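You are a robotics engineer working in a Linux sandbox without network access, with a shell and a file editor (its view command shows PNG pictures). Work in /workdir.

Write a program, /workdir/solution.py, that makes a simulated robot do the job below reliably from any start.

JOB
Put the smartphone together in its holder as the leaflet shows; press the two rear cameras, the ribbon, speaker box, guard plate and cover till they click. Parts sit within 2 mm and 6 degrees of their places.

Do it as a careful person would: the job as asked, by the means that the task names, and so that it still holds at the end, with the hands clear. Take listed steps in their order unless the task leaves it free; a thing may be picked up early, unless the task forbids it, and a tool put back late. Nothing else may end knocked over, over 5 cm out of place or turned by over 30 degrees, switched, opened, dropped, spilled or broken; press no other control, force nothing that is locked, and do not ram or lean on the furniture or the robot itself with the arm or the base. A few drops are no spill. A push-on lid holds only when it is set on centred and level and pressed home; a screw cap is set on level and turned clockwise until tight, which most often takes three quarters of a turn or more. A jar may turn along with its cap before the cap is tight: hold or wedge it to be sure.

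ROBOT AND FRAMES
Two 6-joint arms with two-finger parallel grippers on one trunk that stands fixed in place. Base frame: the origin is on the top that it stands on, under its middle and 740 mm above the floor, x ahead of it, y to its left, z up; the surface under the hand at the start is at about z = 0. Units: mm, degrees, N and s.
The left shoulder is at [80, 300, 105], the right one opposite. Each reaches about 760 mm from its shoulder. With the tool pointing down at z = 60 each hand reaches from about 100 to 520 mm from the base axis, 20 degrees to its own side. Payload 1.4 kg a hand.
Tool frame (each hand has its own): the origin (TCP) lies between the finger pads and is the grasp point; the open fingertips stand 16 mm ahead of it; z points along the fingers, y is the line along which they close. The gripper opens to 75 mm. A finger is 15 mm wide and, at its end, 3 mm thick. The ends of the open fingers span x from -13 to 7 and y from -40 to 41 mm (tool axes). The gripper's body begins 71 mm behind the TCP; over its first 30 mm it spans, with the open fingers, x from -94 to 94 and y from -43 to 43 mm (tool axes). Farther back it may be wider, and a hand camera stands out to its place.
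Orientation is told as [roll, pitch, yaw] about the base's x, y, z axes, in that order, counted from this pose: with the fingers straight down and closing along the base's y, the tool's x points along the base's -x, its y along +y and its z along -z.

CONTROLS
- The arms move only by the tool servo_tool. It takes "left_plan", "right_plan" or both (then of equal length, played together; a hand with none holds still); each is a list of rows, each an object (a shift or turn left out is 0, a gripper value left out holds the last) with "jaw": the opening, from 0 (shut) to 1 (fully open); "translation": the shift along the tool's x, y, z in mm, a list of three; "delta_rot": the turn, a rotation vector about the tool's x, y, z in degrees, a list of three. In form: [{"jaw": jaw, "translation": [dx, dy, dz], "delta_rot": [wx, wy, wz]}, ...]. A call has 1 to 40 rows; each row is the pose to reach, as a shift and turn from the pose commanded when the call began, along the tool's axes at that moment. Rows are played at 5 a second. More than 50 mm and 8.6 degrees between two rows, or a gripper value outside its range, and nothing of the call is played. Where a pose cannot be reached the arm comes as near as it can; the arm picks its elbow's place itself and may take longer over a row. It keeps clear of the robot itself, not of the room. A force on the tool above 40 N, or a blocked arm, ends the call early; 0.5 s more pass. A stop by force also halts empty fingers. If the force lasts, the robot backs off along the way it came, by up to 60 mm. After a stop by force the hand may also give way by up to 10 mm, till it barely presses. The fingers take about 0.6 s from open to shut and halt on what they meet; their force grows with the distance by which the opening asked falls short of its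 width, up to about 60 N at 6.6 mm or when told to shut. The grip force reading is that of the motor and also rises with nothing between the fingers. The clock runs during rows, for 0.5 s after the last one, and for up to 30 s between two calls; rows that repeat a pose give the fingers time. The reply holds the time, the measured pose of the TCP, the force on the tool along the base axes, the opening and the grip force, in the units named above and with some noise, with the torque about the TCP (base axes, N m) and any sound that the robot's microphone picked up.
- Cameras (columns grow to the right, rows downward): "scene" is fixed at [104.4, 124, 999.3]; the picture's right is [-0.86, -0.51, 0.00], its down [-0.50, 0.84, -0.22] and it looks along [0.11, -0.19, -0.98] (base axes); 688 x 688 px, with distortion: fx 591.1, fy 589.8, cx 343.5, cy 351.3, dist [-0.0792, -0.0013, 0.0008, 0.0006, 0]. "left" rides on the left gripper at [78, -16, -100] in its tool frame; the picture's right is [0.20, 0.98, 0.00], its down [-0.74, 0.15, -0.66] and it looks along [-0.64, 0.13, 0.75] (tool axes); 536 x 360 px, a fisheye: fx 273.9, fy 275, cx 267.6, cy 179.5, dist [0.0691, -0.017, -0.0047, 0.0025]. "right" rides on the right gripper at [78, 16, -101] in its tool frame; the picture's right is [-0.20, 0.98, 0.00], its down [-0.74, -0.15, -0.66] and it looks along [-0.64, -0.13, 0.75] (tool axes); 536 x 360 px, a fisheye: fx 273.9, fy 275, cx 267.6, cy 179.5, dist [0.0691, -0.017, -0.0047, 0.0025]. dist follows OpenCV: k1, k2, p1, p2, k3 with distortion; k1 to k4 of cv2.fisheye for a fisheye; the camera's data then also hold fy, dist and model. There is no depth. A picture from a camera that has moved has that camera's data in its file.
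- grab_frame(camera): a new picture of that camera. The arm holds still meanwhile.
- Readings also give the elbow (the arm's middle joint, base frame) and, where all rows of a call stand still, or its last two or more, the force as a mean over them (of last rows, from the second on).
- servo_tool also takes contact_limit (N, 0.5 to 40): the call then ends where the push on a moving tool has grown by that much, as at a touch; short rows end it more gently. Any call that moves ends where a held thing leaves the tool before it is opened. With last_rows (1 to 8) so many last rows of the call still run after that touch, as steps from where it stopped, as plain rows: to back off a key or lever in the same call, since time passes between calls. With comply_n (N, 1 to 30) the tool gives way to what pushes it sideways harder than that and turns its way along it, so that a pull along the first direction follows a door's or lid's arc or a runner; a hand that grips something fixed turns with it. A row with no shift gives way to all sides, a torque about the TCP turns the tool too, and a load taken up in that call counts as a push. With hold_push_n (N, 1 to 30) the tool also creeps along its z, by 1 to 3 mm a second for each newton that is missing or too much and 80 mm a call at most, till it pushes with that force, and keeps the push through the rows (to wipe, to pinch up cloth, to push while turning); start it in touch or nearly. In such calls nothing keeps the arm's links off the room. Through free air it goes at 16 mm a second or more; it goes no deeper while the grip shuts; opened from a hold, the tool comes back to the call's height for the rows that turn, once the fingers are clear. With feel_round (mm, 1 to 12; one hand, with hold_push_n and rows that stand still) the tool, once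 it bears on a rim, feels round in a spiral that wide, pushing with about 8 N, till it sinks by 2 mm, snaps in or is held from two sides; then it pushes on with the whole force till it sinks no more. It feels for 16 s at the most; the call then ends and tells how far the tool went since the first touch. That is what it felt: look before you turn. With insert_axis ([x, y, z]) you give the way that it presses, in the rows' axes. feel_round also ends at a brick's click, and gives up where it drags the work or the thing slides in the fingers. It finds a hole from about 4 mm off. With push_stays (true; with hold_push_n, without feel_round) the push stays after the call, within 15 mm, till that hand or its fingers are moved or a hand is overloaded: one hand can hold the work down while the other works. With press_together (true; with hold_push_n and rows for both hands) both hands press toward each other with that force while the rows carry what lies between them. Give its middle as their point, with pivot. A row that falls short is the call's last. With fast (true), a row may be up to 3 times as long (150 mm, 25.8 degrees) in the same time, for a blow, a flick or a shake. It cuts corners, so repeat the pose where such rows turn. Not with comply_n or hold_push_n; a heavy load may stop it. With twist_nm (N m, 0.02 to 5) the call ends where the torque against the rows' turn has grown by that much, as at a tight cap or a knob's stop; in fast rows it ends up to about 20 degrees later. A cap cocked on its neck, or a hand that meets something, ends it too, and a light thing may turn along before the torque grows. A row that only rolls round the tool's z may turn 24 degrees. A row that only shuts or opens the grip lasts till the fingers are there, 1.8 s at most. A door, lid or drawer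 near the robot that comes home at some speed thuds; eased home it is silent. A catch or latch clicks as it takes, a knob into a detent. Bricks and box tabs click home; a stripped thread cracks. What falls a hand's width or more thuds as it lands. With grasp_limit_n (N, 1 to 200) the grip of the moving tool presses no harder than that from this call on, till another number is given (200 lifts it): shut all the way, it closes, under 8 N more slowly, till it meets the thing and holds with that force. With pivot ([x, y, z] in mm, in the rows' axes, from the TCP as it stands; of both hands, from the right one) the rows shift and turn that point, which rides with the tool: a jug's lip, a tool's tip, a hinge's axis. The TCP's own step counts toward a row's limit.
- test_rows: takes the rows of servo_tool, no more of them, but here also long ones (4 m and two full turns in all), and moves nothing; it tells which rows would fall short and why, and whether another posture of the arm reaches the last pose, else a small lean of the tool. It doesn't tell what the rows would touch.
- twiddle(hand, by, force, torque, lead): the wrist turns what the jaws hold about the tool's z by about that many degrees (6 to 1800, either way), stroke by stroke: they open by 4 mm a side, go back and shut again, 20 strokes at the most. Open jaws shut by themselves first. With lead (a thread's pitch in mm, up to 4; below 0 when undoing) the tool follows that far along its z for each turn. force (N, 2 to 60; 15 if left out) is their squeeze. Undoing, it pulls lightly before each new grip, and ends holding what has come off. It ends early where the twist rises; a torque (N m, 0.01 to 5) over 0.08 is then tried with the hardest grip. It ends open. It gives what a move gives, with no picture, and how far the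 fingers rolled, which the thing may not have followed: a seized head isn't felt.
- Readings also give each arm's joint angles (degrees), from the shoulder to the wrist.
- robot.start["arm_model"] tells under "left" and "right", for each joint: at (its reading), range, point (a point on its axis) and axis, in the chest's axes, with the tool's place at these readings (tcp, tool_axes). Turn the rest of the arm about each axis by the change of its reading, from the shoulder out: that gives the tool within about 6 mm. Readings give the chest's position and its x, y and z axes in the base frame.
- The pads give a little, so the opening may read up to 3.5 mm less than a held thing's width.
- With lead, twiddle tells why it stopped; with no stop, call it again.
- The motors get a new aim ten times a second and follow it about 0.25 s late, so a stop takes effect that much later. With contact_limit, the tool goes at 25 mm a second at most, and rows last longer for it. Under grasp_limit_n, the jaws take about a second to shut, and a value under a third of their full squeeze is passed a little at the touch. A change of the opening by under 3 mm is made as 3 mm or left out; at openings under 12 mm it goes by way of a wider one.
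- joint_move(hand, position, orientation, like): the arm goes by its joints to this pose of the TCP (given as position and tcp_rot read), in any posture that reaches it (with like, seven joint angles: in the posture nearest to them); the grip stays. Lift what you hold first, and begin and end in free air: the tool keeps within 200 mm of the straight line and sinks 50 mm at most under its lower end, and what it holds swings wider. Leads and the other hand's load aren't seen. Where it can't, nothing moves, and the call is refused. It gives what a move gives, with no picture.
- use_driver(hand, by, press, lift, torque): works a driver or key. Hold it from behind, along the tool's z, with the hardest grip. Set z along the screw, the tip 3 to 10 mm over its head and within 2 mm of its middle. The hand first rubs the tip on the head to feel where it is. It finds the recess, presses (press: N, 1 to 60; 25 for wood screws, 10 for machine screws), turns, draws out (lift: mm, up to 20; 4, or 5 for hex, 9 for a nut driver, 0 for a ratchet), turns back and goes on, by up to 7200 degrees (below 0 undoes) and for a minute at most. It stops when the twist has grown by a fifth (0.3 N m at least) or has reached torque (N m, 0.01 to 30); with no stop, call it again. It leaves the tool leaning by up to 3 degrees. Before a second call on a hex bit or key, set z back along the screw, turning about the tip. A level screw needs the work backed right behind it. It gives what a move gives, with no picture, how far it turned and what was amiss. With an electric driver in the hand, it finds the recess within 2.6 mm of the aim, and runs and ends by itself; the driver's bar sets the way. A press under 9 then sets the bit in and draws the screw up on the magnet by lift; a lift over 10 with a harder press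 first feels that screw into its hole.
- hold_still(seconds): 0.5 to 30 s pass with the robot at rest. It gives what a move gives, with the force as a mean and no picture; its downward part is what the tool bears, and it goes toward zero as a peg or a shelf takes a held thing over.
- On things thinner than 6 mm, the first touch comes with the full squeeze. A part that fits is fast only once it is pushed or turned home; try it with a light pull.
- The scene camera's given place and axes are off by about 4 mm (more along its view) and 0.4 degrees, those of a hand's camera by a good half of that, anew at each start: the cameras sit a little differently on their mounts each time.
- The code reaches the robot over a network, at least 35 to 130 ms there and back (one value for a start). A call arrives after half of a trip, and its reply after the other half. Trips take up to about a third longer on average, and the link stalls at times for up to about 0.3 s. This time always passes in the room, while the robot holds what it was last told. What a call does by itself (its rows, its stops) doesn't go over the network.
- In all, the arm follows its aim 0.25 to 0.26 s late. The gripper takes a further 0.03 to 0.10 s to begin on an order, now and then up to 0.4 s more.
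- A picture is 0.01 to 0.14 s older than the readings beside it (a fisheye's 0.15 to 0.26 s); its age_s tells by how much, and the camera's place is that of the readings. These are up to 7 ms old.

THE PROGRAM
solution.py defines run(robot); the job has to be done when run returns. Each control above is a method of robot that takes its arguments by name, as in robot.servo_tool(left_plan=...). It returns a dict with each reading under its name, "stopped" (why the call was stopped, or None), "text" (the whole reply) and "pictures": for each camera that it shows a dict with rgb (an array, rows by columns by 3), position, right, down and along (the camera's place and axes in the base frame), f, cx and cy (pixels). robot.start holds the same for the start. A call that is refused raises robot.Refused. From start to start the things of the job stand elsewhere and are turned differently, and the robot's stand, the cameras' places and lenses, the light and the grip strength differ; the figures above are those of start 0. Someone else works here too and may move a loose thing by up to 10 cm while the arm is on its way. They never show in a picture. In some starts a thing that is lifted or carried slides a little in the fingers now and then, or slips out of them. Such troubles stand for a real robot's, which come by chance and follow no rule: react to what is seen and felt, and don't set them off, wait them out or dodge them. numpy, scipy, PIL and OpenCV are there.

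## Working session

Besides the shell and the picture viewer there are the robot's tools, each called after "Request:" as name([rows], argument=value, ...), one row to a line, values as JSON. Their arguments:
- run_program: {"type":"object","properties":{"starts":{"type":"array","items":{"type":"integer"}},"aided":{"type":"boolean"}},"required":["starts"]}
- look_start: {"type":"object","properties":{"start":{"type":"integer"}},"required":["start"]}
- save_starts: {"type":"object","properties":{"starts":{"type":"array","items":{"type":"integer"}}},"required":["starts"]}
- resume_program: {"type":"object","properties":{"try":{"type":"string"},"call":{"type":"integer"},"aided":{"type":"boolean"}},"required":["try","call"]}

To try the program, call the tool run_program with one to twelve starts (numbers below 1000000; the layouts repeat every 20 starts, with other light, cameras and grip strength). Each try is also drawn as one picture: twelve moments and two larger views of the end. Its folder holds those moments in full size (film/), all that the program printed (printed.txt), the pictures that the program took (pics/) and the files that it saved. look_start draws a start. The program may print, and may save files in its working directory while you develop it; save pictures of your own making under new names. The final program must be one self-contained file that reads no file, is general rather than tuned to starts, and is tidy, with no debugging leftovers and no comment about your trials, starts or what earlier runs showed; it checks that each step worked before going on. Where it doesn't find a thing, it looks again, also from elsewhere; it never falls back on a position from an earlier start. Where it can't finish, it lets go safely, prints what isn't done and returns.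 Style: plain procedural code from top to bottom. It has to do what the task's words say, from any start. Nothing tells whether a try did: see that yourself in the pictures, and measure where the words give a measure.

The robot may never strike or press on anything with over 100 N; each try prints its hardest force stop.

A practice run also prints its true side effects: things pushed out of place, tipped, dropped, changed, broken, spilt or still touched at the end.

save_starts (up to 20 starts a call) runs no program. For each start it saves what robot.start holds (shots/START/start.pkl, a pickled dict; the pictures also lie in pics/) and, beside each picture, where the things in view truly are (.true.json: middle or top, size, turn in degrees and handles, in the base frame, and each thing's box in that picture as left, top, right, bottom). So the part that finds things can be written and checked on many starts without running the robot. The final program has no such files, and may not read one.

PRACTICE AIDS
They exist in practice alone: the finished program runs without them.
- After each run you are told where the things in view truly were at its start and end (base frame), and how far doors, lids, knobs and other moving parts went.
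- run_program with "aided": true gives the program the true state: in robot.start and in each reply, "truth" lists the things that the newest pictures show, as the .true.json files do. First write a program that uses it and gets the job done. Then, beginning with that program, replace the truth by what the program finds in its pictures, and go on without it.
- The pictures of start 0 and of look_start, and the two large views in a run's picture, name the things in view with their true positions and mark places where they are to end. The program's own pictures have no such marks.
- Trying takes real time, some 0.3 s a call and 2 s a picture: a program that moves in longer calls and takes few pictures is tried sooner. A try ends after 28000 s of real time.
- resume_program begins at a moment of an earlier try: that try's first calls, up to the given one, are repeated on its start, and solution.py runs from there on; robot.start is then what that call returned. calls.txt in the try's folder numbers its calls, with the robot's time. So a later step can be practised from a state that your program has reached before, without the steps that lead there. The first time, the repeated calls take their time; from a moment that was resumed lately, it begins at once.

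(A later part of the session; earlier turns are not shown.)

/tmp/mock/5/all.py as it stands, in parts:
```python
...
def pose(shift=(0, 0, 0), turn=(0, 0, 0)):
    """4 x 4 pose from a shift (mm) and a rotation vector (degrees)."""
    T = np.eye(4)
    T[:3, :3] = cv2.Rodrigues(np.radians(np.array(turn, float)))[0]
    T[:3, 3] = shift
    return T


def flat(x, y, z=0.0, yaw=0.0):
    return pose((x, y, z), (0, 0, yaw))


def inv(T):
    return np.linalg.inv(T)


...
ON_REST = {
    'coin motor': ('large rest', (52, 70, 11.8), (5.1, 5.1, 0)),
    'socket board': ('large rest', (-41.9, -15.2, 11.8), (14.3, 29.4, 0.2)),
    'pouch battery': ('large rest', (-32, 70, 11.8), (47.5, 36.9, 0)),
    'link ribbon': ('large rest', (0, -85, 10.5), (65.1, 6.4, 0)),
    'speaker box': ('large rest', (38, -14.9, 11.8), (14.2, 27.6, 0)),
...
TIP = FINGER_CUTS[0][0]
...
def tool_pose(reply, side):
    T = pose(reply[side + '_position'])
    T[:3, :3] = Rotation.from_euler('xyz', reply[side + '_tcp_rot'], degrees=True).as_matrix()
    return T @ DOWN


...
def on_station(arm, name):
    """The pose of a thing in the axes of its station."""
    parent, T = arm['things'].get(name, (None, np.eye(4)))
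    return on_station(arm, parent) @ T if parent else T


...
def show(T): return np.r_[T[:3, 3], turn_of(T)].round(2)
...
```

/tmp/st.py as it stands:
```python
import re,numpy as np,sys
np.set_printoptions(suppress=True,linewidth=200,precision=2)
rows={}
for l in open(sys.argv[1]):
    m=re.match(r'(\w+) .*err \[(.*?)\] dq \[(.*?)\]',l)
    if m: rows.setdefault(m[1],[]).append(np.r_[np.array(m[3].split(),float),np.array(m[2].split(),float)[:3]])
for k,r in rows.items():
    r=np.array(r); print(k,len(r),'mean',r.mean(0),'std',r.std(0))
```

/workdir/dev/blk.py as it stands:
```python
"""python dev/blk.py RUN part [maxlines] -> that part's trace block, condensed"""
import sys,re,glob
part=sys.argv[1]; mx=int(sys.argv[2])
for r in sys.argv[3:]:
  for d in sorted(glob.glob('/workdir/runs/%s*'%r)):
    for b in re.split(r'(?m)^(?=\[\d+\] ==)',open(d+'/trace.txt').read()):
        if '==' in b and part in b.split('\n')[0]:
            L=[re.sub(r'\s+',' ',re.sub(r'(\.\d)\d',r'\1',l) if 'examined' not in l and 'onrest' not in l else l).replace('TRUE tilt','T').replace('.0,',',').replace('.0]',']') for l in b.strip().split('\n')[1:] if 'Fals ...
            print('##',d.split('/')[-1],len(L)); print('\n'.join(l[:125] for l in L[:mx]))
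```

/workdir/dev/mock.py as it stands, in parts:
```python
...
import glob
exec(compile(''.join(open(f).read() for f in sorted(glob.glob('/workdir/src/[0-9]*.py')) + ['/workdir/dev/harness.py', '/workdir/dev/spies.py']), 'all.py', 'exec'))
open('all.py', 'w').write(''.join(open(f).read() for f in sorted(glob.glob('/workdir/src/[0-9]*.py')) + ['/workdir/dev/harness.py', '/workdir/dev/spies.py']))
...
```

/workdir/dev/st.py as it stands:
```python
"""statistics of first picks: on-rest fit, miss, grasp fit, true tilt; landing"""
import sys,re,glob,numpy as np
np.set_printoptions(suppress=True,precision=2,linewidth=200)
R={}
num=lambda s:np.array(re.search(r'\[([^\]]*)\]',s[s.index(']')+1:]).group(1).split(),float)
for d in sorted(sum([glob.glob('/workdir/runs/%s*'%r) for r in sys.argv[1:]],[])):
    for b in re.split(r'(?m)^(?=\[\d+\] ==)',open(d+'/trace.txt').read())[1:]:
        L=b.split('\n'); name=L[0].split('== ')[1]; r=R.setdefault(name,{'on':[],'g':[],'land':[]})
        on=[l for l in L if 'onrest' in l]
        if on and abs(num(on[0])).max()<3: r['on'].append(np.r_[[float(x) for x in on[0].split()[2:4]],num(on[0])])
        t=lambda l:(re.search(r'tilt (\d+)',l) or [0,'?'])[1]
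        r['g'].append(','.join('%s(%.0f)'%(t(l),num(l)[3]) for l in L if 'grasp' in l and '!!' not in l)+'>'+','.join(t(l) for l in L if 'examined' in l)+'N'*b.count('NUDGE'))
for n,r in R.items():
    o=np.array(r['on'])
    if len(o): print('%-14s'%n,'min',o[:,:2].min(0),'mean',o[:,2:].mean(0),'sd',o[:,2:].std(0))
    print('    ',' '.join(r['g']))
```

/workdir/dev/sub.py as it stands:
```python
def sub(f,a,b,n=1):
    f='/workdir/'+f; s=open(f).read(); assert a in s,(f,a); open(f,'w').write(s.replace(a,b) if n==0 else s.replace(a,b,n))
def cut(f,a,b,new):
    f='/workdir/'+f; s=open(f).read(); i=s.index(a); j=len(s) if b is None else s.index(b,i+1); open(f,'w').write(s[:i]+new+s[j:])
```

Request:
run_program(starts=[302,303,304,305,306,307,308,310,312,314,317,318], aided=true)

```text
start 302: the program ran to its end; ended at 861 s after 569 calls; force stops 0; side effects: none; picture: runs/033_start302/film.png
truly, at the start (base frame, mm): ear speaker middle [277.0, 363.0, 13.0], turned -107.0 degrees; selfie camera middle [261.0, 310.0, 13.0], turned -107.0 degrees; coin motor middle [343.0, -239.0, 13.0], turned -85.0 degrees; motherboard middle [355.0, 326.0, 12.0], turned -107.0 degrees; socket board middle [250.0, -153.0, 13.0], turned -85.0 degrees; pouch battery middle [336.0, -155.0, 13.0], turned -85.0 degrees; finger reader middle [245.0, 258.0, 12.0], turned -107.0 degrees; large camera middle [210.0, 368.0, 15.0], turned -107.0 degrees; small camera middle [189.0, 296.0, 14.0], turned -107.0 degrees; link ribbon middle [184.0, -201.0, 10.0], turned -85.0 degrees; speaker box middle [257.0, -233.0, 12.0], turned -85.0 degrees; guard plate middle [329.0, 250.0, 12.0], turned -107.0 degrees; rear cover middle [394.0, 46.0, 6.0], turned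 -79.0 degrees; small parts rest middle [275.0, 306.0, 6.0], turned -107.0 degrees; large parts rest middle [269.0, -193.0, 6.0], turned -85.0 degrees; green slim plug middle [395.0, 506.0, 4.0], turned -90.0 degrees
truly, at the end (base frame, mm): finger reader middle [293.0, 110.0, 17.0], turned -90.0 degrees; guard plate middle [285.0, 114.0, 16.0], turned -90.0 degrees; rear cover middle [293.0, 60.0, 16.0], turned -90.0 degrees; green dock lead middle [290.0, 525.0, 2.0]; yellow dock lead middle [290.0, 614.0, 2.0]; small parts rest middle [275.0, 306.0, 6.0], turned -107.0 degrees; green slim plug middle [395.0, 506.0, 4.0], turned -90.0 degrees; green wide plug middle [394.0, 546.0, 4.0], turned -90.0 degrees; yellow round plug middle [397.0, 594.0, 5.0], turned -90.0 degrees; black dock lead middle [290.0, 701.0, 2.0]; yellow wide plug middle [394.0, 634.0, 4.0], turned -90.0 degrees; black slim plug middle [395.0, 682.0, 4.0], turned -90.0 degrees; large parts rest middle [269.0, -193.0, 6.0], turned -85.0 degrees; black wide plug middle [394.0, 722.0, 4.0], turned -90.0 degrees
The phone is put together.
real s 1596 cpu 67 calls 569 sim 861.2

start 303: the program ran to its end; ended at 835 s after 552 calls; force stops 0; side effects: none; picture: runs/033_start303/film.png
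truly, at the start (base frame, mm): ear speaker middle [183.0, 144.0, 13.0], turned -60.0 degrees; selfie camera middle [210.0, 96.0, 13.0], turned -60.0 degrees; coin motor middle [336.0, -480.0, 13.0], turned -100.0 degrees; motherboard middle [264.0, 176.0, 12.0], turned -60.0 degrees; socket board middle [269.0, -373.0, 13.0], turned -100.0 degrees; pouch battery middle [351.0, -397.0, 13.0], turned -100.0 degrees; finger reader middle [238.0, 49.0, 12.0], turned -60.0 degrees; large camera middle [134.0, 98.0, 15.0], turned -60.0 degrees; small camera middle [172.0, 34.0, 14.0], turned -60.0 degrees; link ribbon middle [193.0, -402.0, 10.0], turned -100.0 degrees; speaker box middle [255.0, -451.0, 12.0], turned -100.0 degrees; guard plate middle [301.0, 105.0, 12.0], turned -60.0 degrees; rear cover middle [418.0, -168.0, 4.0], turned 84.0 degrees; green slim plug middle [395.0, 306.0, 4.0], turned -90.0 degrees; green wide plug middle [394.0, 346.0, 4.0], turned -90.0 degrees; yellow round plug middle [397.0, 394.0, 5.0], turned -90.0 degrees
truly, at the end (base frame, mm): coin motor middle [317.0, -198.0, 13.0], turned -87.0 degrees; motherboard middle [293.0, -97.0, 13.0], turned -90.0 degrees; socket board middle [286.0, -198.0, 13.0], turned -89.0 degrees; pouch battery middle [293.0, -149.0, 13.0], turned -90.0 degrees; finger reader middle [293.0, -90.0, 17.0], turned -90.0 degrees; large camera middle [316.0, -78.0, 15.0], turned -89.0 degrees; small camera middle [316.0, -93.0, 15.0], turned -90.0 degrees; link ribbon middle [273.0, -149.0, 15.0], turned -90.0 degrees; guard plate middle [285.0, -86.0, 16.0], turned -90.0 degrees; rear cover middle [293.0, -140.0, 16.0], turned -90.0 degrees; black dock lead middle [290.0, 501.0, 2.0]; large parts rest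 middle [276.0, -417.0, 6.0], turned -100.0 degrees; yellow dock lead middle [290.0, 414.0, 2.0]; green dock lead middle [290.0, 325.0, 2.0]; smartphone frame middle [293.0, -140.0, 12.0], turned -90.0 degrees; small parts rest middle [223.0, 104.0, 6.0], turned -60.0 degrees
The phone is put together.
real s 1562 cpu 65 calls 552 sim 835.3

start 304: the program ran to its end; ended at 802 s after 492 calls; force stops 0; side effects: none; picture: runs/033_start304/film.png
truly, at the start (base frame, mm): ear speaker middle [283.0, 344.0, 13.0], turned -83.0 degrees; selfie camera middle [290.0, 289.0, 13.0], turned -83.0 degrees; coin motor middle [350.0, -228.0, 13.0], turned -73.0 degrees; motherboard middle [369.0, 342.0, 12.0], turned -83.0 degrees; socket board middle [241.0, -164.0, 13.0], turned -73.0 degrees; pouch battery middle [325.0, -148.0, 13.0], turned -73.0 degrees; finger reader middle [297.0, 234.0, 12.0], turned -83.0 degrees; large camera middle [220.0, 320.0, 15.0], turned -83.0 degrees; small camera middle [230.0, 246.0, 14.0], turned -83.0 degrees; link ribbon middle [187.0, -225.0, 10.0], turned -73.0 degrees; speaker box middle [265.0, -240.0, 12.0], turned -73.0 degrees; guard plate middle [377.0, 262.0, 12.0], turned -83.0 degrees; rear cover middle [445.0, -10.0, 4.0], turned -176.0 degrees; small parts rest middle [304.0, 291.0, 6.0], turned -83.0 degrees; large parts rest middle [268.0, -199.0, 6.0], turned -73.0 degrees; green slim plug middle [395.0, 506.0, 4.0], turned -90.0 degrees
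truly, at the end (base frame, mm): motherboard middle [292.0, 103.0, 13.0], turned -90.0 degrees; socket board middle [285.0, 2.0, 13.0], turned -90.0 degrees; pouch battery middle [293.0, 51.0, 13.0], turned -90.0 degrees; finger reader middle [293.0, 110.0, 17.0], turned -90.0 degrees; large camera middle [316.0, 122.0, 15.0], turned -90.0 degrees; small camera middle [316.0, 107.0, 15.0], turned -91.0 degrees; link ribbon middle [273.0, 51.0, 15.0], turned -90.0 degrees; speaker box middle [302.0, 2.0, 16.0], turned -90.0 degrees; guard plate middle [285.0, 114.0, 16.0], turned -90.0 degrees; rear cover middle [293.0, 60.0, 16.0], turned -90.0 degrees; green dock lead middle [290.0, 525.0, 2.0]; yellow dock lead middle [290.0, 614.0, 2.0]; green slim plug middle [395.0, 506.0, 4.0], turned -90.0 degrees; small parts rest middle [304.0, 291.0, 6.0], turned -83.0 degrees; green wide plug middle [394.0, 546.0, 4.0], turned -90.0 degrees; yellow round plug middle [397.0, 594.0, 5.0], turned -90.0 degrees
The phone is put together.
real s 1424 cpu 57 calls 492 sim 801.7

start 305: the program ran to its end; ended at 785 s after 485 calls; force stops 0; side effects: none; picture: runs/033_start305/film.png
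truly, at the start (base frame, mm): ear speaker middle [275.0, 32.0, 13.0], turned -110.0 degrees; coin motor middle [229.0, -583.0, 13.0], turned -110.0 degrees; motherboard middle [352.0, -10.0, 12.0], turned -110.0 degrees; socket board middle [180.0, -466.0, 13.0], turned -110.0 degrees; pouch battery middle [257.0, -504.0, 13.0], turned -110.0 degrees; finger reader middle [237.0, -72.0, 12.0], turned -110.0 degrees; large camera middle [209.0, 40.0, 15.0], turned -110.0 degrees; small camera middle [183.0, -30.0, 14.0], turned -110.0 degrees; link ribbon middle [100.0, -482.0, 10.0], turned -110.0 degrees; speaker box middle [154.0, -542.0, 12.0], turned -110.0 degrees; guard plate middle [321.0, -84.0, 12.0], turned -110.0 degrees; rear cover middle [381.0, -254.0, 6.0], turned -24.0 degrees; yellow wide plug middle [344.0, 284.0, 4.0], turned -90.0 degrees; black slim plug middle [345.0, 332.0, 4.0], turned -90.0 degrees; yellow round plug middle [347.0, 244.0, 5.0], turned -90.0 degrees; black wide plug middle [344.0, 372.0, 4.0], turned -90.0 degrees
truly, at the end (base frame, mm): finger reader middle [243.0, -240.0, 17.0], turned -87.0 degrees; rear cover middle [243.0, -290.0, 16.0], turned -90.0 degrees; large parts rest middle [180.0, -511.0, 6.0], turned -110.0 degrees; black dock lead middle [240.0, 351.0, 2.0]; black wide plug middle [344.0, 372.0, 4.0], turned -90.0 degrees; yellow dock lead middle [240.0, 264.0, 2.0]; black slim plug middle [345.0, 332.0, 4.0], turned -90.0 degrees; yellow wide plug middle [344.0, 284.0, 4.0], turned -90.0 degrees; yellow round plug middle [347.0, 244.0, 5.0], turned -90.0 degrees; green dock lead middle [240.0, 175.0, 2.0]; green wide plug middle [344.0, 196.0, 4.0], turned -90.0 degrees; green slim plug middle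 [345.0, 156.0, 4.0], turned -90.0 degrees; smartphone leaflet middle [582.0, -290.0, 133.0], turned -90.0 degrees
The phone is put together.
real s 1464 cpu 59 calls 485 sim 784.8

start 306: the program ran to its end; ended at 947 s after 610 calls; force stops 0; side effects: none; picture: runs/033_start306/film.png
truly, at the start (base frame, mm): ear speaker middle [215.0, 138.0, 13.0], turned -70.0 degrees; selfie camera middle [233.0, 86.0, 13.0], turned -70.0 degrees; coin motor middle [315.0, -452.0, 13.0], turned -105.0 degrees; motherboard middle [300.0, 155.0, 12.0], turned -70.0 degrees; socket board middle [256.0, -340.0, 13.0], turned -105.0 degrees; pouch battery middle [336.0, -371.0, 13.0], turned -105.0 degrees; finger reader middle [252.0, 34.0, 12.0], turned -70.0 degrees; large camera middle [159.0, 101.0, 15.0], turned -70.0 degrees; small camera middle [184.0, 31.0, 14.0], turned -70.0 degrees; link ribbon middle [178.0, -363.0, 10.0], turned -105.0 degrees; speaker box middle [237.0, -417.0, 12.0], turned -105.0 degrees; guard plate middle [324.0, 78.0, 12.0], turned -70.0 degrees; rear cover middle [142.0, -173.0, 4.0], turned -79.0 degrees; green slim plug middle [395.0, 306.0, 4.0], turned -90.0 degrees; green wide plug middle [394.0, 346.0, 4.0], turned -90.0 degrees; yellow round plug middle [397.0, 394.0, 5.0], turned -90.0 degrees
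truly, at the end (base frame, mm): motherboard middle [292.0, -96.0, 13.0], turned -90.0 degrees; socket board middle [285.0, -198.0, 13.0], turned -90.0 degrees; pouch battery middle [293.0, -149.0, 13.0], turned -89.0 degrees; finger reader middle [251.0, 32.0, 12.0], turned -59.0 degrees; large camera middle [316.0, -77.0, 15.0], turned -89.0 degrees; small camera middle [316.0, -92.0, 15.0], turned -91.0 degrees; link ribbon middle [273.0, -148.0, 15.0], turned -90.0 degrees; speaker box middle [302.0, -198.0, 16.0], turned -90.0 degrees; guard plate middle [285.0, -86.0, 16.0], turned -90.0 degrees; rear cover middle [142.0, -173.0, 4.0], turned -79.0 degrees; black dock lead middle [290.0, 501.0, 2.0]; large parts rest middle [261.0, -384.0, 6.0], turned -105.0 degrees; yellow dock lead middle [290.0, 414.0, 2.0]; green dock lead middle [290.0, 325.0, 2.0]; black slim plug middle [395.0, 482.0, 4.0], turned -90.0 degrees; black wide plug middle [394.0, 522.0, 4.0], turned -90.0 degrees
Not in place: finger reader, rear cover
real s 1779 cpu 100 calls 610 sim 947.4

start 307: the program ran to its end; ended at 828 s after 553 calls; force stops 0; side effects: none; picture: runs/033_start307/film.png
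truly, at the start (base frame, mm): ear speaker middle [351.0, 151.0, 13.0], turned -98.0 degrees; selfie camera middle [343.0, 96.0, 13.0], turned -98.0 degrees; coin motor middle [323.0, -480.0, 13.0], turned -107.0 degrees; motherboard middle [434.0, 126.0, 12.0], turned -98.0 degrees; socket board middle [270.0, -365.0, 13.0], turned -107.0 degrees; pouch battery middle [348.0, -400.0, 13.0], turned -107.0 degrees; finger reader middle [335.0, 42.0, 12.0], turned -98.0 degrees; large camera middle [284.0, 145.0, 15.0], turned -98.0 degrees; small camera middle [273.0, 71.0, 14.0], turned -98.0 degrees; link ribbon middle [191.0, -384.0, 10.0], turned -107.0 degrees; speaker box middle [246.0, -441.0, 12.0], turned -107.0 degrees; guard plate middle [419.0, 47.0, 12.0], turned -98.0 degrees; rear cover middle [427.0, -131.0, 6.0], turned 39.0 degrees; green slim plug middle [395.0, 306.0, 4.0], turned -90.0 degrees; green wide plug middle [394.0, 346.0, 4.0], turned -90.0 degrees; yellow round plug middle [397.0, 394.0, 5.0], turned -90.0 degrees
truly, at the end (base frame, mm): ear speaker middle [286.0, -75.0, 13.0], turned -90.0 degrees; selfie camera middle [302.0, -75.0, 13.0], turned -90.0 degrees; coin motor middle [318.0, -198.0, 13.0], turned -90.0 degrees; motherboard middle [293.0, -96.0, 13.0], turned -90.0 degrees; pouch battery middle [293.0, -150.0, 13.0], turned -90.0 degrees; finger reader middle [294.0, -90.0, 17.0], turned -89.0 degrees; large camera middle [316.0, -78.0, 15.0], turned -88.0 degrees; small camera middle [316.0, -92.0, 15.0], turned -90.0 degrees; rear cover middle [293.0, -140.0, 16.0], turned -90.0 degrees; yellow dock lead middle [290.0, 414.0, 2.0]; large parts rest middle [272.0, -410.0, 6.0], turned -107.0 degrees; green dock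 lead middle [290.0, 325.0, 2.0]; yellow round plug middle [397.0, 394.0, 5.0], turned -90.0 degrees; smartphone frame middle [293.0, -140.0, 12.0], turned -90.0 degrees; small parts rest middle [358.0, 94.0, 6.0], turned -98.0 degrees
The phone is put together.
real s 1634 cpu 66 calls 553 sim 828.1

start 308: the program ran to its end; ended at 716 s after 477 calls; force stops 0; side effects: none; picture: runs/033_start308/film.png
truly, at the start (base frame, mm): ear speaker middle [217.0, 66.0, 13.0], turned -89.0 degrees; motherboard middle [303.0, 54.0, 12.0], turned -89.0 degrees; socket board middle [242.0, -429.0, 13.0], turned -87.0 degrees; pouch battery middle [328.0, -434.0, 13.0], turned -87.0 degrees; finger reader middle [219.0, -44.0, 12.0], turned -89.0 degrees; large camera middle [152.0, 50.0, 15.0], turned -89.0 degrees; small camera middle [153.0, -25.0, 14.0], turned -89.0 degrees; link ribbon middle [175.0, -475.0, 10.0], turned -87.0 degrees; speaker box middle [247.0, -508.0, 12.0], turned -87.0 degrees; guard plate middle [301.0, -26.0, 12.0], turned -89.0 degrees; rear cover middle [415.0, -255.0, 4.0], turned -88.0 degrees; yellow round plug middle [397.0, 294.0, 5.0], turned -90.0 degrees; yellow wide plug middle [394.0, 334.0, 4.0], turned -90.0 degrees; green wide plug middle [394.0, 246.0, 4.0], turned -90.0 degrees; black slim plug middle [395.0, 382.0, 4.0], turned -90.0 degrees; green slim plug middle [395.0, 206.0, 4.0], turned -90.0 degrees
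truly, at the end (base frame, mm): ear speaker middle [286.0, -175.0, 13.0], turned -90.0 degrees; selfie camera middle [301.0, -175.0, 13.0], turned -90.0 degrees; motherboard middle [293.0, -197.0, 13.0], turned -91.0 degrees; socket board middle [286.0, -297.0, 13.0], turned -90.0 degrees; finger reader middle [293.0, -190.0, 17.0], turned -89.0 degrees; large camera middle [316.0, -177.0, 15.0], turned -90.0 degrees; small camera middle [316.0, -192.0, 15.0], turned -90.0 degrees; link ribbon middle [273.0, -248.0, 15.0], turned -91.0 degrees; speaker box middle [302.0, -298.0, 16.0], turned -91.0 degrees; guard plate middle [285.0, -186.0, 16.0], turned -90.0 degrees; rear cover middle [293.0, -240.0, 16.0], turned -90.0 degrees; large parts rest middle [260.0, -470.0, 6.0], turned -87.0 degrees; black dock lead middle [290.0, 401.0, 2.0]; yellow dock lead middle [290.0, 314.0, 2.0]; black wide plug middle [394.0, 422.0, 4.0], turned -90.0 degrees; black slim plug middle [395.0, 382.0, 4.0], turned -90.0 degrees
The phone is put together.
real s 1324 cpu 54 calls 477 sim 716.0

start 310: the program ran to its end; ended at 729 s after 471 calls; force stops 0; side effects: none; picture: runs/033_start310/film.png
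truly, at the start (base frame, mm): ear speaker middle [207.0, 43.0, 13.0], turned -67.0 degrees; coin motor middle [286.0, -565.0, 13.0], turned -121.0 degrees; motherboard middle [292.0, 64.0, 12.0], turned -67.0 degrees; socket board middle [261.0, -441.0, 13.0], turned -121.0 degrees; pouch battery middle [329.0, -493.0, 13.0], turned -121.0 degrees; finger reader middle [250.0, -59.0, 12.0], turned -67.0 degrees; large camera middle [153.0, 4.0, 15.0], turned -67.0 degrees; small camera middle [182.0, -66.0, 14.0], turned -67.0 degrees; link ribbon middle [179.0, -442.0, 10.0], turned -121.0 degrees; speaker box middle [220.0, -510.0, 12.0], turned -121.0 degrees; guard plate middle [320.0, -11.0, 12.0], turned -67.0 degrees; rear cover middle [427.0, -212.0, 6.0], turned 156.0 degrees; yellow round plug middle [397.0, 294.0, 5.0], turned -90.0 degrees; yellow wide plug middle [394.0, 334.0, 4.0], turned -90.0 degrees; green wide plug middle [394.0, 246.0, 4.0], turned -90.0 degrees; green slim plug middle [395.0, 206.0, 4.0], turned -90.0 degrees
truly, at the end (base frame, mm): ear speaker middle [286.0, -175.0, 13.0], turned -90.0 degrees; selfie camera middle [301.0, -175.0, 13.0], turned -90.0 degrees; motherboard middle [293.0, -197.0, 13.0], turned -90.0 degrees; socket board middle [285.0, -298.0, 13.0], turned -90.0 degrees; finger reader middle [293.0, -190.0, 17.0], turned -90.0 degrees; large camera middle [316.0, -178.0, 15.0], turned -90.0 degrees; small camera middle [316.0, -192.0, 15.0], turned -91.0 degrees; link ribbon middle [273.0, -248.0, 15.0], turned -90.0 degrees; speaker box middle [302.0, -298.0, 16.0], turned -90.0 degrees; guard plate middle [285.0, -186.0, 16.0], turned -90.0 degrees; rear cover middle [293.0, -240.0, 16.0], turned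 -90.0 degrees; large parts rest middle [253.0, -485.0, 6.0], turned -121.0 degrees; black dock lead middle [290.0, 401.0, 2.0]; yellow dock lead middle [290.0, 314.0, 2.0]; black wide plug middle [394.0, 422.0, 4.0], turned -90.0 degrees; black slim plug middle [395.0, 382.0, 4.0], turned -90.0 degrees
The phone is put together.
real s 1380 cpu 51 calls 471 sim 729.2

start 312: the program crashed; ended at 765 s after 492 calls; force stops 0; side effects: none; picture: runs/033_start312/film.png
truly, at the start (base frame, mm): ear speaker middle [319.0, 228.0, 13.0], turned -98.0 degrees; selfie camera middle [311.0, 173.0, 13.0], turned -98.0 degrees; coin motor middle [378.0, -395.0, 13.0], turned -73.0 degrees; motherboard middle [402.0, 203.0, 12.0], turned -98.0 degrees; socket board middle [268.0, -331.0, 13.0], turned -73.0 degrees; pouch battery middle [353.0, -315.0, 13.0], turned -73.0 degrees; finger reader middle [303.0, 119.0, 12.0], turned -98.0 degrees; large camera middle [252.0, 222.0, 15.0], turned -98.0 degrees; small camera middle [242.0, 148.0, 14.0], turned -98.0 degrees; link ribbon middle [215.0, -392.0, 10.0], turned -73.0 degrees; speaker box middle [293.0, -407.0, 12.0], turned -73.0 degrees; guard plate middle [388.0, 124.0, 12.0], turned -98.0 degrees; rear cover middle [432.0, -79.0, 6.0], turned 34.0 degrees; green slim plug middle [395.0, 356.0, 4.0], turned -90.0 degrees; green wide plug middle [394.0, 396.0, 4.0], turned -90.0 degrees; large parts rest middle [296.0, -366.0, 6.0], turned -73.0 degrees
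truly, at the end (base frame, mm): motherboard middle [293.0, -46.0, 13.0], turned -89.0 degrees; socket board middle [286.0, -148.0, 13.0], turned -90.0 degrees; pouch battery middle [293.0, -99.0, 13.0], turned -91.0 degrees; finger reader middle [294.0, -40.0, 17.0], turned -91.0 degrees; large camera middle [316.0, -28.0, 15.0], turned -90.0 degrees; small camera middle [316.0, -42.0, 15.0], turned -91.0 degrees; link ribbon middle [273.0, -98.0, 15.0], turned -90.0 degrees; speaker box middle [302.0, -148.0, 16.0], turned -90.0 degrees; guard plate middle [285.0, -36.0, 16.0], turned -90.0 degrees; rear cover middle [419.0, -89.0, 4.0], turned 90.0 degrees; smartphone frame middle [293.0, -90.0, 12.0], turned -90.0 degrees; yellow dock lead middle [290.0, 464.0, 2.0]; green dock lead middle [290.0, 375.0, 2.0]; black dock lead middle [290.0, 551.0, 2.0]; smartphone leaflet middle [632.0, -90.0, 133.0], turned -90.0 degrees; yellow round plug middle [397.0, 444.0, 5.0], turned -90.0 degrees
real s 1379 cpu 64 calls 492 sim 765.2
Traceback (most recent call last):
  File "solution.py", line 1533, in run
    try: (experiment if 'experiment' in globals() else _run)(Spy(robot))
         ~~~~~~~~~~~~~~~~~~~~~~~~~~~~~~~~~~~~~~~~~~~~~~~~~~~^^^^^^^^^^^^
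  File "solution.py", line 1448, in run
    while to_do and install(arms, to_do[0]):
                    ~~~~~~~^^^^^^^^^^^^^^^^
  File "solution.py", line 1508, in g
    try: r = f(*a, **k)
             ~^^^^^^^^^
  File "solution.py", line 1402, in install
    pick(arm, name, grip)
    ~~~~^^^^^^^^^^^^^^^^^
  File "solution.py", line 1508, in g
    try: r = f(*a, **k)
             ~^^^^^^^^^
  File "solution.py", line 1291, in pick
    confirm(arm, [view], name, (1, 1, 0.01, 0.01, 0.01, 3), 6)
    ~~~~~~~^^^^^^^^^^^^^^^^^^^^^^^^^^^^^^^^^^^^^^^^^^^^^^^^^^^
  File "solution.py", line 1512, in g
    if after: after(r, *a, **k)
              ~~~~~^^^^^^^^^^^^
  File "solution.py", line 1525, in <lambda>
    spy('confirm', after=lambda r, arm, views, name, *a: say('  examined %.2f %.2f' % r, offset_of(arm, name), truth(name)) if len(views) > 1 else say('  onrest %.2f %.2f' % r, show(inv(flat(*ON_REST[name][1])) @ on_station(arm, name))[[0, 1, 5]]))
                                                                                                                                                                                                ~~~~~~~^^^^^^
KeyError: 'rear cover'

start 314: the program ran to its end; ended at 862 s after 552 calls; force stops 0; side effects: none; picture: runs/033_start314/film.png
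truly, at the start (base frame, mm): ear speaker middle [221.0, 235.0, 13.0], turned -84.0 degrees; selfie camera middle [227.0, 180.0, 13.0], turned -84.0 degrees; coin motor middle [421.0, -392.0, 13.0], turned -98.0 degrees; motherboard middle [308.0, 231.0, 12.0], turned -84.0 degrees; socket board middle [350.0, -287.0, 13.0], turned -98.0 degrees; pouch battery middle [433.0, -309.0, 13.0], turned -98.0 degrees; finger reader middle [232.0, 126.0, 12.0], turned -84.0 degrees; large camera middle [158.0, 214.0, 15.0], turned -84.0 degrees; small camera middle [165.0, 139.0, 14.0], turned -84.0 degrees; link ribbon middle [275.0, -319.0, 10.0], turned -98.0 degrees; speaker box middle [339.0, -367.0, 12.0], turned -98.0 degrees; guard plate middle [313.0, 151.0, 12.0], turned -84.0 degrees; rear cover middle [459.0, -27.0, 4.0], turned -79.0 degrees; green slim plug middle [395.0, 356.0, 4.0], turned -90.0 degrees; large parts rest middle [359.0, -331.0, 6.0], turned -98.0 degrees; green wide plug middle [394.0, 396.0, 4.0], turned -90.0 degrees
truly, at the end (base frame, mm): motherboard middle [293.0, -47.0, 13.0], turned -90.0 degrees; pouch battery middle [293.0, -100.0, 13.0], turned -90.0 degrees; finger reader middle [293.0, -40.0, 17.0], turned -91.0 degrees; large camera middle [316.0, -28.0, 15.0], turned -90.0 degrees; small camera middle [316.0, -42.0, 15.0], turned -90.0 degrees; link ribbon middle [273.0, -98.0, 15.0], turned -90.0 degrees; speaker box middle [302.0, -148.0, 16.0], turned -90.0 degrees; guard plate middle [285.0, -36.0, 16.0], turned -90.0 degrees; rear cover middle [293.0, -90.0, 16.0], turned -90.0 degrees; yellow dock lead middle [290.0, 464.0, 2.0]; black dock lead middle [290.0, 551.0, 2.0]; green dock lead middle [290.0, 375.0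, 2.0]; yellow wide plug middle [394.0, 484.0, 4.0], turned -90.0 degrees; yellow round plug middle [397.0, 444.0, 5.0], turned -90.0 degrees; large parts rest middle [359.0, -331.0, 6.0], turned -98.0 degrees; black slim plug middle [395.0, 532.0, 4.0], turned -90.0 degrees
The phone is put together.
real s 1640 cpu 67 calls 552 sim 861.9

start 317: the program ran to its end; ended at 816 s after 538 calls; force stops 0; side effects: none; picture: runs/033_start317/film.png
truly, at the start (base frame, mm): ear speaker middle [311.0, 262.0, 13.0], turned -112.0 degrees; selfie camera middle [291.0, 211.0, 13.0], turned -112.0 degrees; coin motor middle [405.0, -310.0, 13.0], turned -66.0 degrees; motherboard middle [386.0, 219.0, 12.0], turned -112.0 degrees; socket board middle [289.0, -258.0, 13.0], turned -66.0 degrees; pouch battery middle [372.0, -233.0, 13.0], turned -66.0 degrees; finger reader middle [271.0, 160.0, 12.0], turned -112.0 degrees; large camera middle [245.0, 272.0, 15.0], turned -112.0 degrees; small camera middle [218.0, 202.0, 14.0], turned -112.0 degrees; link ribbon middle [242.0, -324.0, 10.0], turned -66.0 degrees; speaker box middle [322.0, -331.0, 12.0], turned -66.0 degrees; guard plate middle [354.0, 145.0, 12.0], turned -112.0 degrees; rear cover middle [459.0, -27.0, 4.0], turned -101.0 degrees; large parts rest middle [320.0, -290.0, 6.0], turned -66.0 degrees; green slim plug middle [395.0, 406.0, 4.0], turned -90.0 degrees; small parts rest middle [305.0, 205.0, 6.0], turned -112.0 degrees
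truly, at the end (base frame, mm): motherboard middle [294.0, 3.0, 13.0], turned -90.0 degrees; socket board middle [286.0, -98.0, 13.0], turned -91.0 degrees; pouch battery middle [293.0, -50.0, 13.0], turned -90.0 degrees; finger reader middle [293.0, 9.0, 17.0], turned -89.0 degrees; large camera middle [316.0, 22.0, 15.0], turned -90.0 degrees; small camera middle [316.0, 7.0, 15.0], turned -89.0 degrees; link ribbon middle [273.0, -49.0, 15.0], turned -90.0 degrees; speaker box middle [302.0, -98.0, 16.0], turned -90.0 degrees; guard plate middle [285.0, 14.0, 16.0], turned -90.0 degrees; rear cover middle [293.0, -40.0, 16.0], turned -90.0 degrees; green dock lead middle [290.0, 425.0, 2.0]; yellow dock lead middle [290.0, 514.0, 2.0]; black dock lead middle [290.0, 601.0, 2.0]; green wide plug middle [394.0, 446.0, 4.0], turned -90.0 degrees; yellow round plug middle [397.0, 494.0, 5.0], turned -90.0 degrees; green slim plug middle [395.0, 406.0, 4.0], turned -90.0 degrees
The phone is put together.
real s 1581 cpu 64 calls 538 sim 815.9

start 318: the program crashed; ended at 861 s after 553 calls; force stops 0; side effects: none; picture: runs/033_start318/film.png
truly, at the start (base frame, mm): ear speaker middle [230.0, 349.0, 13.0], turned -79.0 degrees; selfie camera middle [241.0, 295.0, 13.0], turned -79.0 degrees; coin motor middle [324.0, -226.0, 13.0], turned -82.0 degrees; motherboard middle [317.0, 353.0, 12.0], turned -79.0 degrees; socket board middle [226.0, -145.0, 13.0], turned -82.0 degrees; pouch battery middle [312.0, -143.0, 13.0], turned -82.0 degrees; finger reader middle [251.0, 241.0, 12.0], turned -79.0 degrees; large camera middle [169.0, 322.0, 15.0], turned -79.0 degrees; small camera middle [183.0, 248.0, 14.0], turned -79.0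 degrees; link ribbon middle [163.0, -196.0, 10.0], turned -82.0 degrees; speaker box middle [238.0, -224.0, 12.0], turned -82.0 degrees; guard plate middle [329.0, 273.0, 12.0], turned -79.0 degrees; rear cover middle [146.0, 89.0, 4.0], turned 130.0 degrees; small parts rest middle [255.0, 298.0, 6.0], turned -79.0 degrees; large parts rest middle [247.0, -184.0, 6.0], turned -82.0 degrees; green slim plug middle [395.0, 506.0, 4.0], turned -90.0 degrees
truly, at the end (base frame, mm): motherboard middle [293.0, 104.0, 13.0], turned -90.0 degrees; socket board middle [286.0, 2.0, 13.0], turned -89.0 degrees; pouch battery middle [293.0, 51.0, 13.0], turned -89.0 degrees; finger reader middle [293.0, 110.0, 17.0], turned -90.0 degrees; large camera middle [316.0, 123.0, 15.0], turned -90.0 degrees; small camera middle [316.0, 108.0, 15.0], turned -89.0 degrees; link ribbon middle [273.0, 52.0, 15.0], turned -90.0 degrees; speaker box middle [303.0, 2.0, 16.0], turned -90.0 degrees; guard plate middle [285.0, 114.0, 16.0], turned -90.0 degrees; rear cover middle [417.0, 131.0, 4.0], turned -90.0 degrees; smartphone frame middle [293.0, 60.0, 12.0], turned -90.0 degrees; smartphone leaflet middle [573.0, -8.0, 133.0], turned -90.0 degrees; small parts rest middle [255.0, 298.0, 6.0], turned -79.0 degrees; large parts rest middle [247.0, -184.0, 6.0], turned -82.0 degrees; green slim plug middle [395.0, 506.0, 4.0], turned -90.0 degrees; green dock lead middle [290.0, 525.0, 2.0]
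real s 1686 cpu 81 calls 553 sim 861.0
Traceback (most recent call last):
  File "solution.py", line 1533, in run
    try: (experiment if 'experiment' in globals() else _run)(Spy(robot))
         ~~~~~~~~~~~~~~~~~~~~~~~~~~~~~~~~~~~~~~~~~~~~~~~~~~~^^^^^^^^^^^^
  File "solution.py", line 1448, in run
    while to_do and install(arms, to_do[0]):
                    ~~~~~~~^^^^^^^^^^^^^^^^
  File "solution.py", line 1508, in g
    try: r = f(*a, **k)
             ~^^^^^^^^^
  File "solution.py", line 1402, in install
    pick(arm, name, grip)
    ~~~~^^^^^^^^^^^^^^^^^
  File "solution.py", line 1508, in g
    try: r = f(*a, **k)
             ~^^^^^^^^^
  File "solution.py", line 1291, in pick
    confirm(arm, [view], name, (1, 1, 0.01, 0.01, 0.01, 3), 6)
    ~~~~~~~^^^^^^^^^^^^^^^^^^^^^^^^^^^^^^^^^^^^^^^^^^^^^^^^^^^
  File "solution.py", line 1512, in g
    if after: after(r, *a, **k)
              ~~~~~^^^^^^^^^^^^
  File "solution.py", line 1525, in <lambda>
    spy('confirm', after=lambda r, arm, views, name, *a: say('  examined %.2f %.2f' % r, offset_of(arm, name), truth(name)) if len(views) > 1 else say('  onrest %.2f %.2f' % r, show(inv(flat(*ON_REST[name][1])) @ on_station(arm, name))[[0, 1, 5]]))
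                                                                                                                                                                                                ~~~~~~~^^^^^^
KeyError: 'rear cover'
```

```bash
cd /workdir && python - <<'EOF'
import sys; sys.path.insert(0,'dev')
from sub import *
sub('dev/spies.py',"show(inv(flat(*ON_REST[name][1])) @ on_station(arm, name))[[0, 1, 5]]","show(inv(flat(*ON_REST.get(name, (0, (0, 0)))[1])) @ on_station(arm, name))[[0, 1, 5]]")
EOF
python dev/blk.py finger 40 033_start306 | cut -c1-210; python dev/st.py 033 | cut -c1-200; grep -c -E "LOST|NUDGE|!!" runs/033*/trace.txt | tr '\n' ' '
```

```text
## 033_start306 20
[483] plan right (180, 0, 0) guard plate 
[487] onrest 0.84 0.23 [-0.34 0.05 0. ]
[497] brought [ 0.0 0.6 -0.3 0.5 0.5 0.3] calls 10
[499] grasp gap 10.2 T 0 z [11, 14] yaw 31.0
[504] held 0.4 [-0.1 -0. 3.5 0.0 -4.1 0] gap 10.2 T 0 z [11, 14] yaw 31.0
[516] brought [-0.2 -0.0 0.2 0.1 0.3 0.7] calls 12
[516] held 0.1 [ 0.0 -0. -0.8 -0. -0.4 -0. ] gap 10.2 T 0 z [11, 14] yaw 31.0
[522] !! confirm Gone('finger reader')
[522] LOST finger reader
[526] sight rear cover 12 0.0
[536] sight rear cover 12 0.0
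[538] sight rear cover 12 0.0
[540] sight rear cover 12 0.0
[552] sight rear cover 12 0.0
[558] !! confirm Gone('finger reader')
[560] sight rear cover 12 0.0
[568] sight rear cover 12 0.0
[570] sight holder 12 0.0
[600] sight large rest 12 0.0
[608] FAILED finger reader
runs/033_start302/trace.txt:4 runs/033_start303/trace.txt:2 runs/033_start304/trace.txt:0 runs/033_start305/trace.txt:4 runs/033_start306/trace.txt:3 runs/033_start307/trace.txt:0 runs/033_start308/trace.txt:0 runs/033_start310/trace.txt:0 runs/033_start312/trace.txt:0 runs/033_start314/trace.txt:3 runs/033_start317/trace.txt:0 runs/033_start318/trace.txt:2 Traceback (most recent call last):
  File "/workdir/dev/st.py", line 12, in <module>
    r['g'].append(','.join('%s(%.0f)'%(t(l),num(l)[3]) for l in L if 'grasp' in l and '!!' not in l)+'>'+','.join(t(l) for l in L if 'examined' in l)+'N'*b.count('NUDGE'))
                  ~~~~~~~~^^^^^^^^^^^^^^^^^^^^^^^^^^^^^^^^^^^^^^^^^^^^^^^^^^^^^^^^^^^^^^^^^^^^^^^^^^
  File "/workdir/dev/st.py", line 12, in <genexpr>
    r['g'].append(','.join('%s(%.0f)'%(t(l),num(l)[3]) for l in L if 'grasp' in l and '!!' not in l)+'>'+','.join(t(l) for l in L if 'examined' in l)+'N'*b.count('NUDGE'))
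                                            ~~~^^^
  File "/workdir/dev/st.py", line 5, in <lambda>
    num=lambda s:np.array(re.search(r'\[([^\]]*)\]',s[s.index(']')+1:]).group(1).split(),float)
                 ~~~~~~~~^^^^^^^^^^^^^^^^^^^^^^^^^^^^^^^^^^^^^^^^^^^^^^^^^^^^^^^^^^^^^^^^^^^^^^
ValueError: could not convert string to float: '11.0,'
```

```bash
cd /workdir && python dev/rv.py 033_start306 tip:487,497,499:16 && cp /tmp/v.png /tmp/v1.png; python - <<'EOF'
import pickle
L=pickle.load(open('/workdir/runs/033_start306/log.pkl','rb'))
for l in L:
    if l['kind']=='call' and 486<=l['n']<=501:
        r=l['rep']; print(l['n'],r['right_position'],r['right_tcp_rot'],r['right_finger_gap'],r['right_finger_force'],r['right_joint angles'])
    if l['kind']=='view' and 484<=l['n']<=504: print('   view',l['n'],l['truth']['finger reader']['middle'] if 'middle' in l['truth']['finger reader'] else l['truth']['finger reader'],l['truth']['finger reader']['yaw'])
EOF
```

```text
   view 485 {'name': 'finger reader', 'centre': [252.0, 34.0, 12.0], 'size': [13.0, 13.0, 3.0], 'yaw': -70.0, 'tilt': 0, 'foot_top_z': [11.0, 14.0]} -70.0
486 [252.7, 34.7, 44.1] [0.0, 0.2, 109.5] 28.2 0.2 [64.7, 34.0, 0.0, 78.8, 67.4, 90.1, -44.8]
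   view 487 {'name': 'finger reader', 'centre': [252.0, 34.0, 12.0], 'size': [13.0, 13.0, 3.0], 'yaw': -70.0, 'tilt': 0, 'foot_top_z': [11.0, 14.0]} -70.0
488 [251.9, 35.2, 31.5] [0.1, 0.4, 109.3] 28.2 0.1 [64.9, 34.8, 0.0, 80.4, 65.1, 90.2, -44.4]
   view 489 {'name': 'finger reader', 'centre': [252.0, 34.0, 12.0], 'size': [13.0, 13.0, 3.0], 'yaw': -70.0, 'tilt': 0, 'foot_top_z': [11.0, 14.0]} -70.0
490 [253.7, 35.9, 33.5] [0.1, 0.1, 109.7] 28.2 0.1 [64.7, 34.7, 0.0, 80.0, 65.3, 90.0, -45.1]
   view 491 {'name': 'finger reader', 'centre': [252.0, 34.0, 12.0], 'size': [13.0, 13.0, 3.0], 'yaw': -70.0, 'tilt': 0, 'foot_top_z': [11.0, 14.0]} -70.0
492 [251.7, 37.0, 32.7] [-0.3, 0.3, 109.3] 28.2 0.1 [65.1, 34.8, 0.0, 80.2, 65.0, 90.4, -44.2]
   view 493 {'name': 'finger reader', 'centre': [252.0, 34.0, 12.0], 'size': [13.0, 13.0, 3.0], 'yaw': -70.0, 'tilt': 0, 'foot_top_z': [11.0, 14.0]} -70.0
494 [252.3, 37.0, 32.8] [-0.4, 0.2, 109.0] 28.2 0.1 [65.0, 34.7, 0.0, 80.2, 64.9, 90.4, -44.0]
   view 495 {'name': 'finger reader', 'centre': [252.0, 34.0, 12.0], 'size': [13.0, 13.0, 3.0], 'yaw': -70.0, 'tilt': 0, 'foot_top_z': [11.0, 14.0]} -70.0
496 [252.2, 34.9, 33.6] [-0.4, 0.9, 109.1] 28.2 0.1 [65.1, 34.7, 0.0, 80.2, 65.4, 90.9, -44.1]
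   view 497 {'name': 'finger reader', 'centre': [252.0, 34.0, 12.0], 'size': [13.0, 13.0, 3.0], 'yaw': -70.0, 'tilt': 0, 'foot_top_z': [11.0, 14.0]} -70.0
498 [252.8, 35.6, 35.0] [-0.5, 0.8, 109.1] 10.2 0.1 [65.0, 34.7, 0.0, 79.9, 65.6, 90.9, -44.1]
   view 499 {'name': 'finger reader', 'centre': [251.0, 32.0, 12.0], 'size': [13.0, 13.0, 3.0], 'yaw': -59.0, 'tilt': 0, 'foot_top_z': [11.0, 14.0]} -59.0
500 [252.9, 35.4, 48.4] [-0.1, 1.1, 109.1] 10.2 0.0 [65.0, 34.6, 0.0, 77.0, 69.1, 90.9, -44.1]
501 [294.3, -86.2, 68.2] [1.0, 1.6, 89.6] 10.2 0.0 [47.9, 19.6, 0.0, 94.8, 67.5, 90.3, -41.7]
   view 502 {'name': 'finger reader', 'centre': [251.0, 32.0, 12.0], 'size': [13.0, 13.0, 3.0], 'yaw': -59.0, 'tilt': 0, 'foot_top_z': [11.0, 14.0]} -59.0
   view 504 {'name': 'finger reader', 'centre': [251.0, 32.0, 12.0], 'size': [13.0, 13.0, 3.0], 'yaw': -59.0, 'tilt': 0, 'foot_top_z': [11.0, 14.0]} -59.0
```

View /tmp/v1.png

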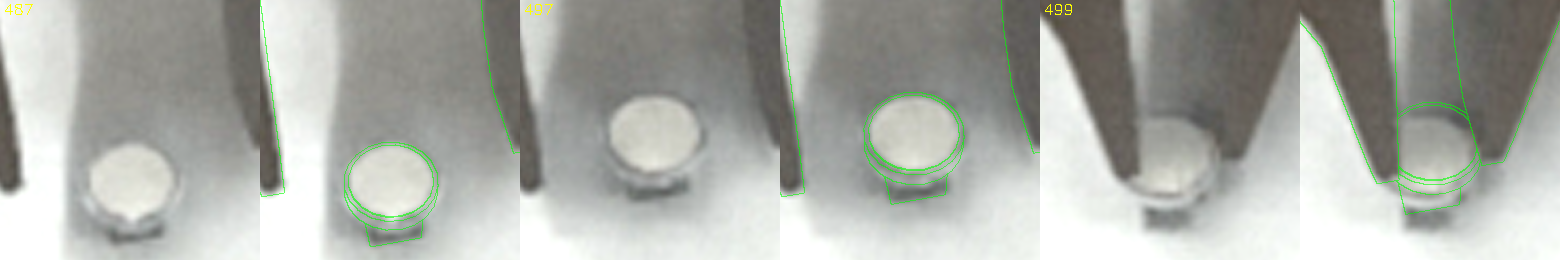

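```bash
cd /workdir && cat > dev/cl.py <<'EOF'
"""what happens in the closing call, and gap/force while held"""
import sys,re; sys.path.insert(0,'/workdir/dev')
from rv import *
R={}
for d in sorted(sum([glob.glob('/workdir/runs/%s*'%r) for r in sys.argv[1:]],[])):
    L=pickle.load(open(d+'/log.pkl','rb')); prev=None; tag=None; hold=None
    for l in L:
        if l['kind']=='view': tag=l['tag']; continue
        kw=l['kw']; side='left' if 'left_plan' in kw or kw.get('hand')=='left' else 'right'; r=l['rep']
        if 'grasp_limit_n' in kw:
            A,B=tool_pose(prev,side)@pose((0,0,TIP)),tool_pose(r,side)@pose((0,0,TIP)); m=(inv(A)@B)[:3,3]; w=kw[side+'_plan'][0]['jaw']*75+2.5
            hold=dict(d=d[-3:],m=m,w=w,g=[],F=[],side=side); R.setdefault(tag,[]).append(hold)
        elif hold and any('jaw' in x for x in kw.get(side+'_plan',[])) and side==hold['side']: hold=None
        if hold: hold['g'].append(r[hold['side']+'_finger_gap']-hold['w']); hold['F'].append(r[hold['side']+'_finger_force'])
        prev=r
for n,H in R.items():
    M=np.array([h['m'] for h in H]); print('%-14s'%n,'sd',M.std(0).round(2),'up',np.sort(-M[:,2])[-3:].round(1),'side',np.sort(abs(M[:,1]))[-3:].round(1),'gap',np.sort([min(h['g']) for h in H])[[0,1,2,-1]].round(1),'F',np.sort([min(h['F']) for h in H])[[0,1,2,3,-1]].round(0))
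EOF
python dev/cl.py 033; for p in coin selfie ear socket mother "small cam" "large cam" pouch link guard speaker\ box finger rear; do echo "$p: " $(cat runs/033*/trace.txt | awk '/==/{f=($0~"== "p)} f&&/held/{print $3}' p="$p" | sort -n | head -5); done
```

```text
coin motor     sd [0.27 0.18 0.17] up [0.3 0.4 0.5] side [0.2 0.3 0.4] gap [-1.5 -1.4 -1.4 -0.9] F [ 7.  9. 11. 12. 38.]
selfie camera  sd [0.41 0.33 0.3 ] up [0.1 0.1 0.9] side [0.6 0.6 0.7] gap [-1.4 -1.4 -1.4 -0.8] F [10. 26. 35. 35. 45.]
ear speaker    sd [0.37 0.37 0.25] up [0.1 0.1 0.3] side [0.4 0.6 0.9] gap [-1.4 -1.2 -1.1 -0.5] F [ 9. 10. 14. 15. 44.]
socket board   sd [0.37 0.26 0.22] up [0.2 0.3 0.5] side [0.5 0.5 0.6] gap [-1.1 -1.  -0.9 -0.7] F [ 9.  9. 10. 10. 16.]
motherboard    sd [0.38 0.31 0.38] up [0.6 0.8 1.2] side [0.4 0.5 0.8] gap [-2.  -1.5 -1.5 -0.9] F [10. 11. 11. 12. 15.]
small camera   sd [0.28 0.24 0.12] up [0.1 0.2 0.3] side [0.2 0.6 0.7] gap [-1.2 -1.2 -1.1 -0.6] F [10. 10. 11. 11. 36.]
large camera   sd [0.33 0.3  0.09] up [0.1 0.2 0.2] side [0.4 0.5 0.9] gap [-0.8 -0.8 -0.8 -0.3] F [ 8. 14. 14. 15. 20.]
pouch battery  sd [0.29 0.29 0.19] up [0.2 0.2 0.6] side [0.5 0.5 0.6] gap [-2.6 -0.5 -0.4 -0.1] F [ 0.  9. 11. 12. 15.]
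link ribbon    sd [0.26 0.16 0.14] up [0.1 0.1 0.5] side [0.2 0.3 0.4] gap [-2.9 -2.9 -1.2 -0.6] F [ 0.  0.  8. 10. 27.]
guard plate    sd [0.69 0.41 0.6 ] up [0.5 0.6 2.2] side [0.6 0.6 0.6] gap [-1.1 -1.1 -1.  -0.7] F [ 8.  8. 13. 14. 16.]
speaker box    sd [0.34 0.25 0.18] up [0.2 0.3 0.5] side [0.3 0.4 0.4] gap [-1.2 -1.2 -1.1 -0.8] F [ 7.  8.  8. 10. 15.]
finger reader  sd [0.36 0.39 0.38] up [0.1 0.2 1.4] side [0.5 0.8 1. ] gap [-2.2 -0.7 -0.6 -0.2] F [ 0.  9. 10. 10. 21.]
rear cover     sd [0.36 0.4  0.27] up [0.4 0.4 0.4] side [0.6 0.6 0.8] gap [-0.8 -0.7 -0.7 -0.5] F [10. 11. 12. 12. 17.]
coin:  0.15 0.15 0.16 0.18 0.18
selfie:  0.53 0.54 0.54 0.56 0.58
ear:  0.60 0.70 0.71 0.71 0.74
socket:  0.52 0.54 0.59 0.63 0.63
mother:  0.68 0.72 0.72 0.72 0.73
small cam:  0.19 0.27 0.29 0.31 0.31
large cam:  0.53 0.60 0.61 0.62 0.63
pouch:  stopped 0.72 0.75 0.77 0.77
link:  0.55 0.74 0.81 0.82 0.82
guard:  0.56 0.59 0.61 0.61 0.62
speaker box:  0.60 0.61 0.61 0.63 0.65
finger:  0.19 0.47 0.53 0.57 0.59
rear:  0.68 0.70 0.77 0.77 0.78
```

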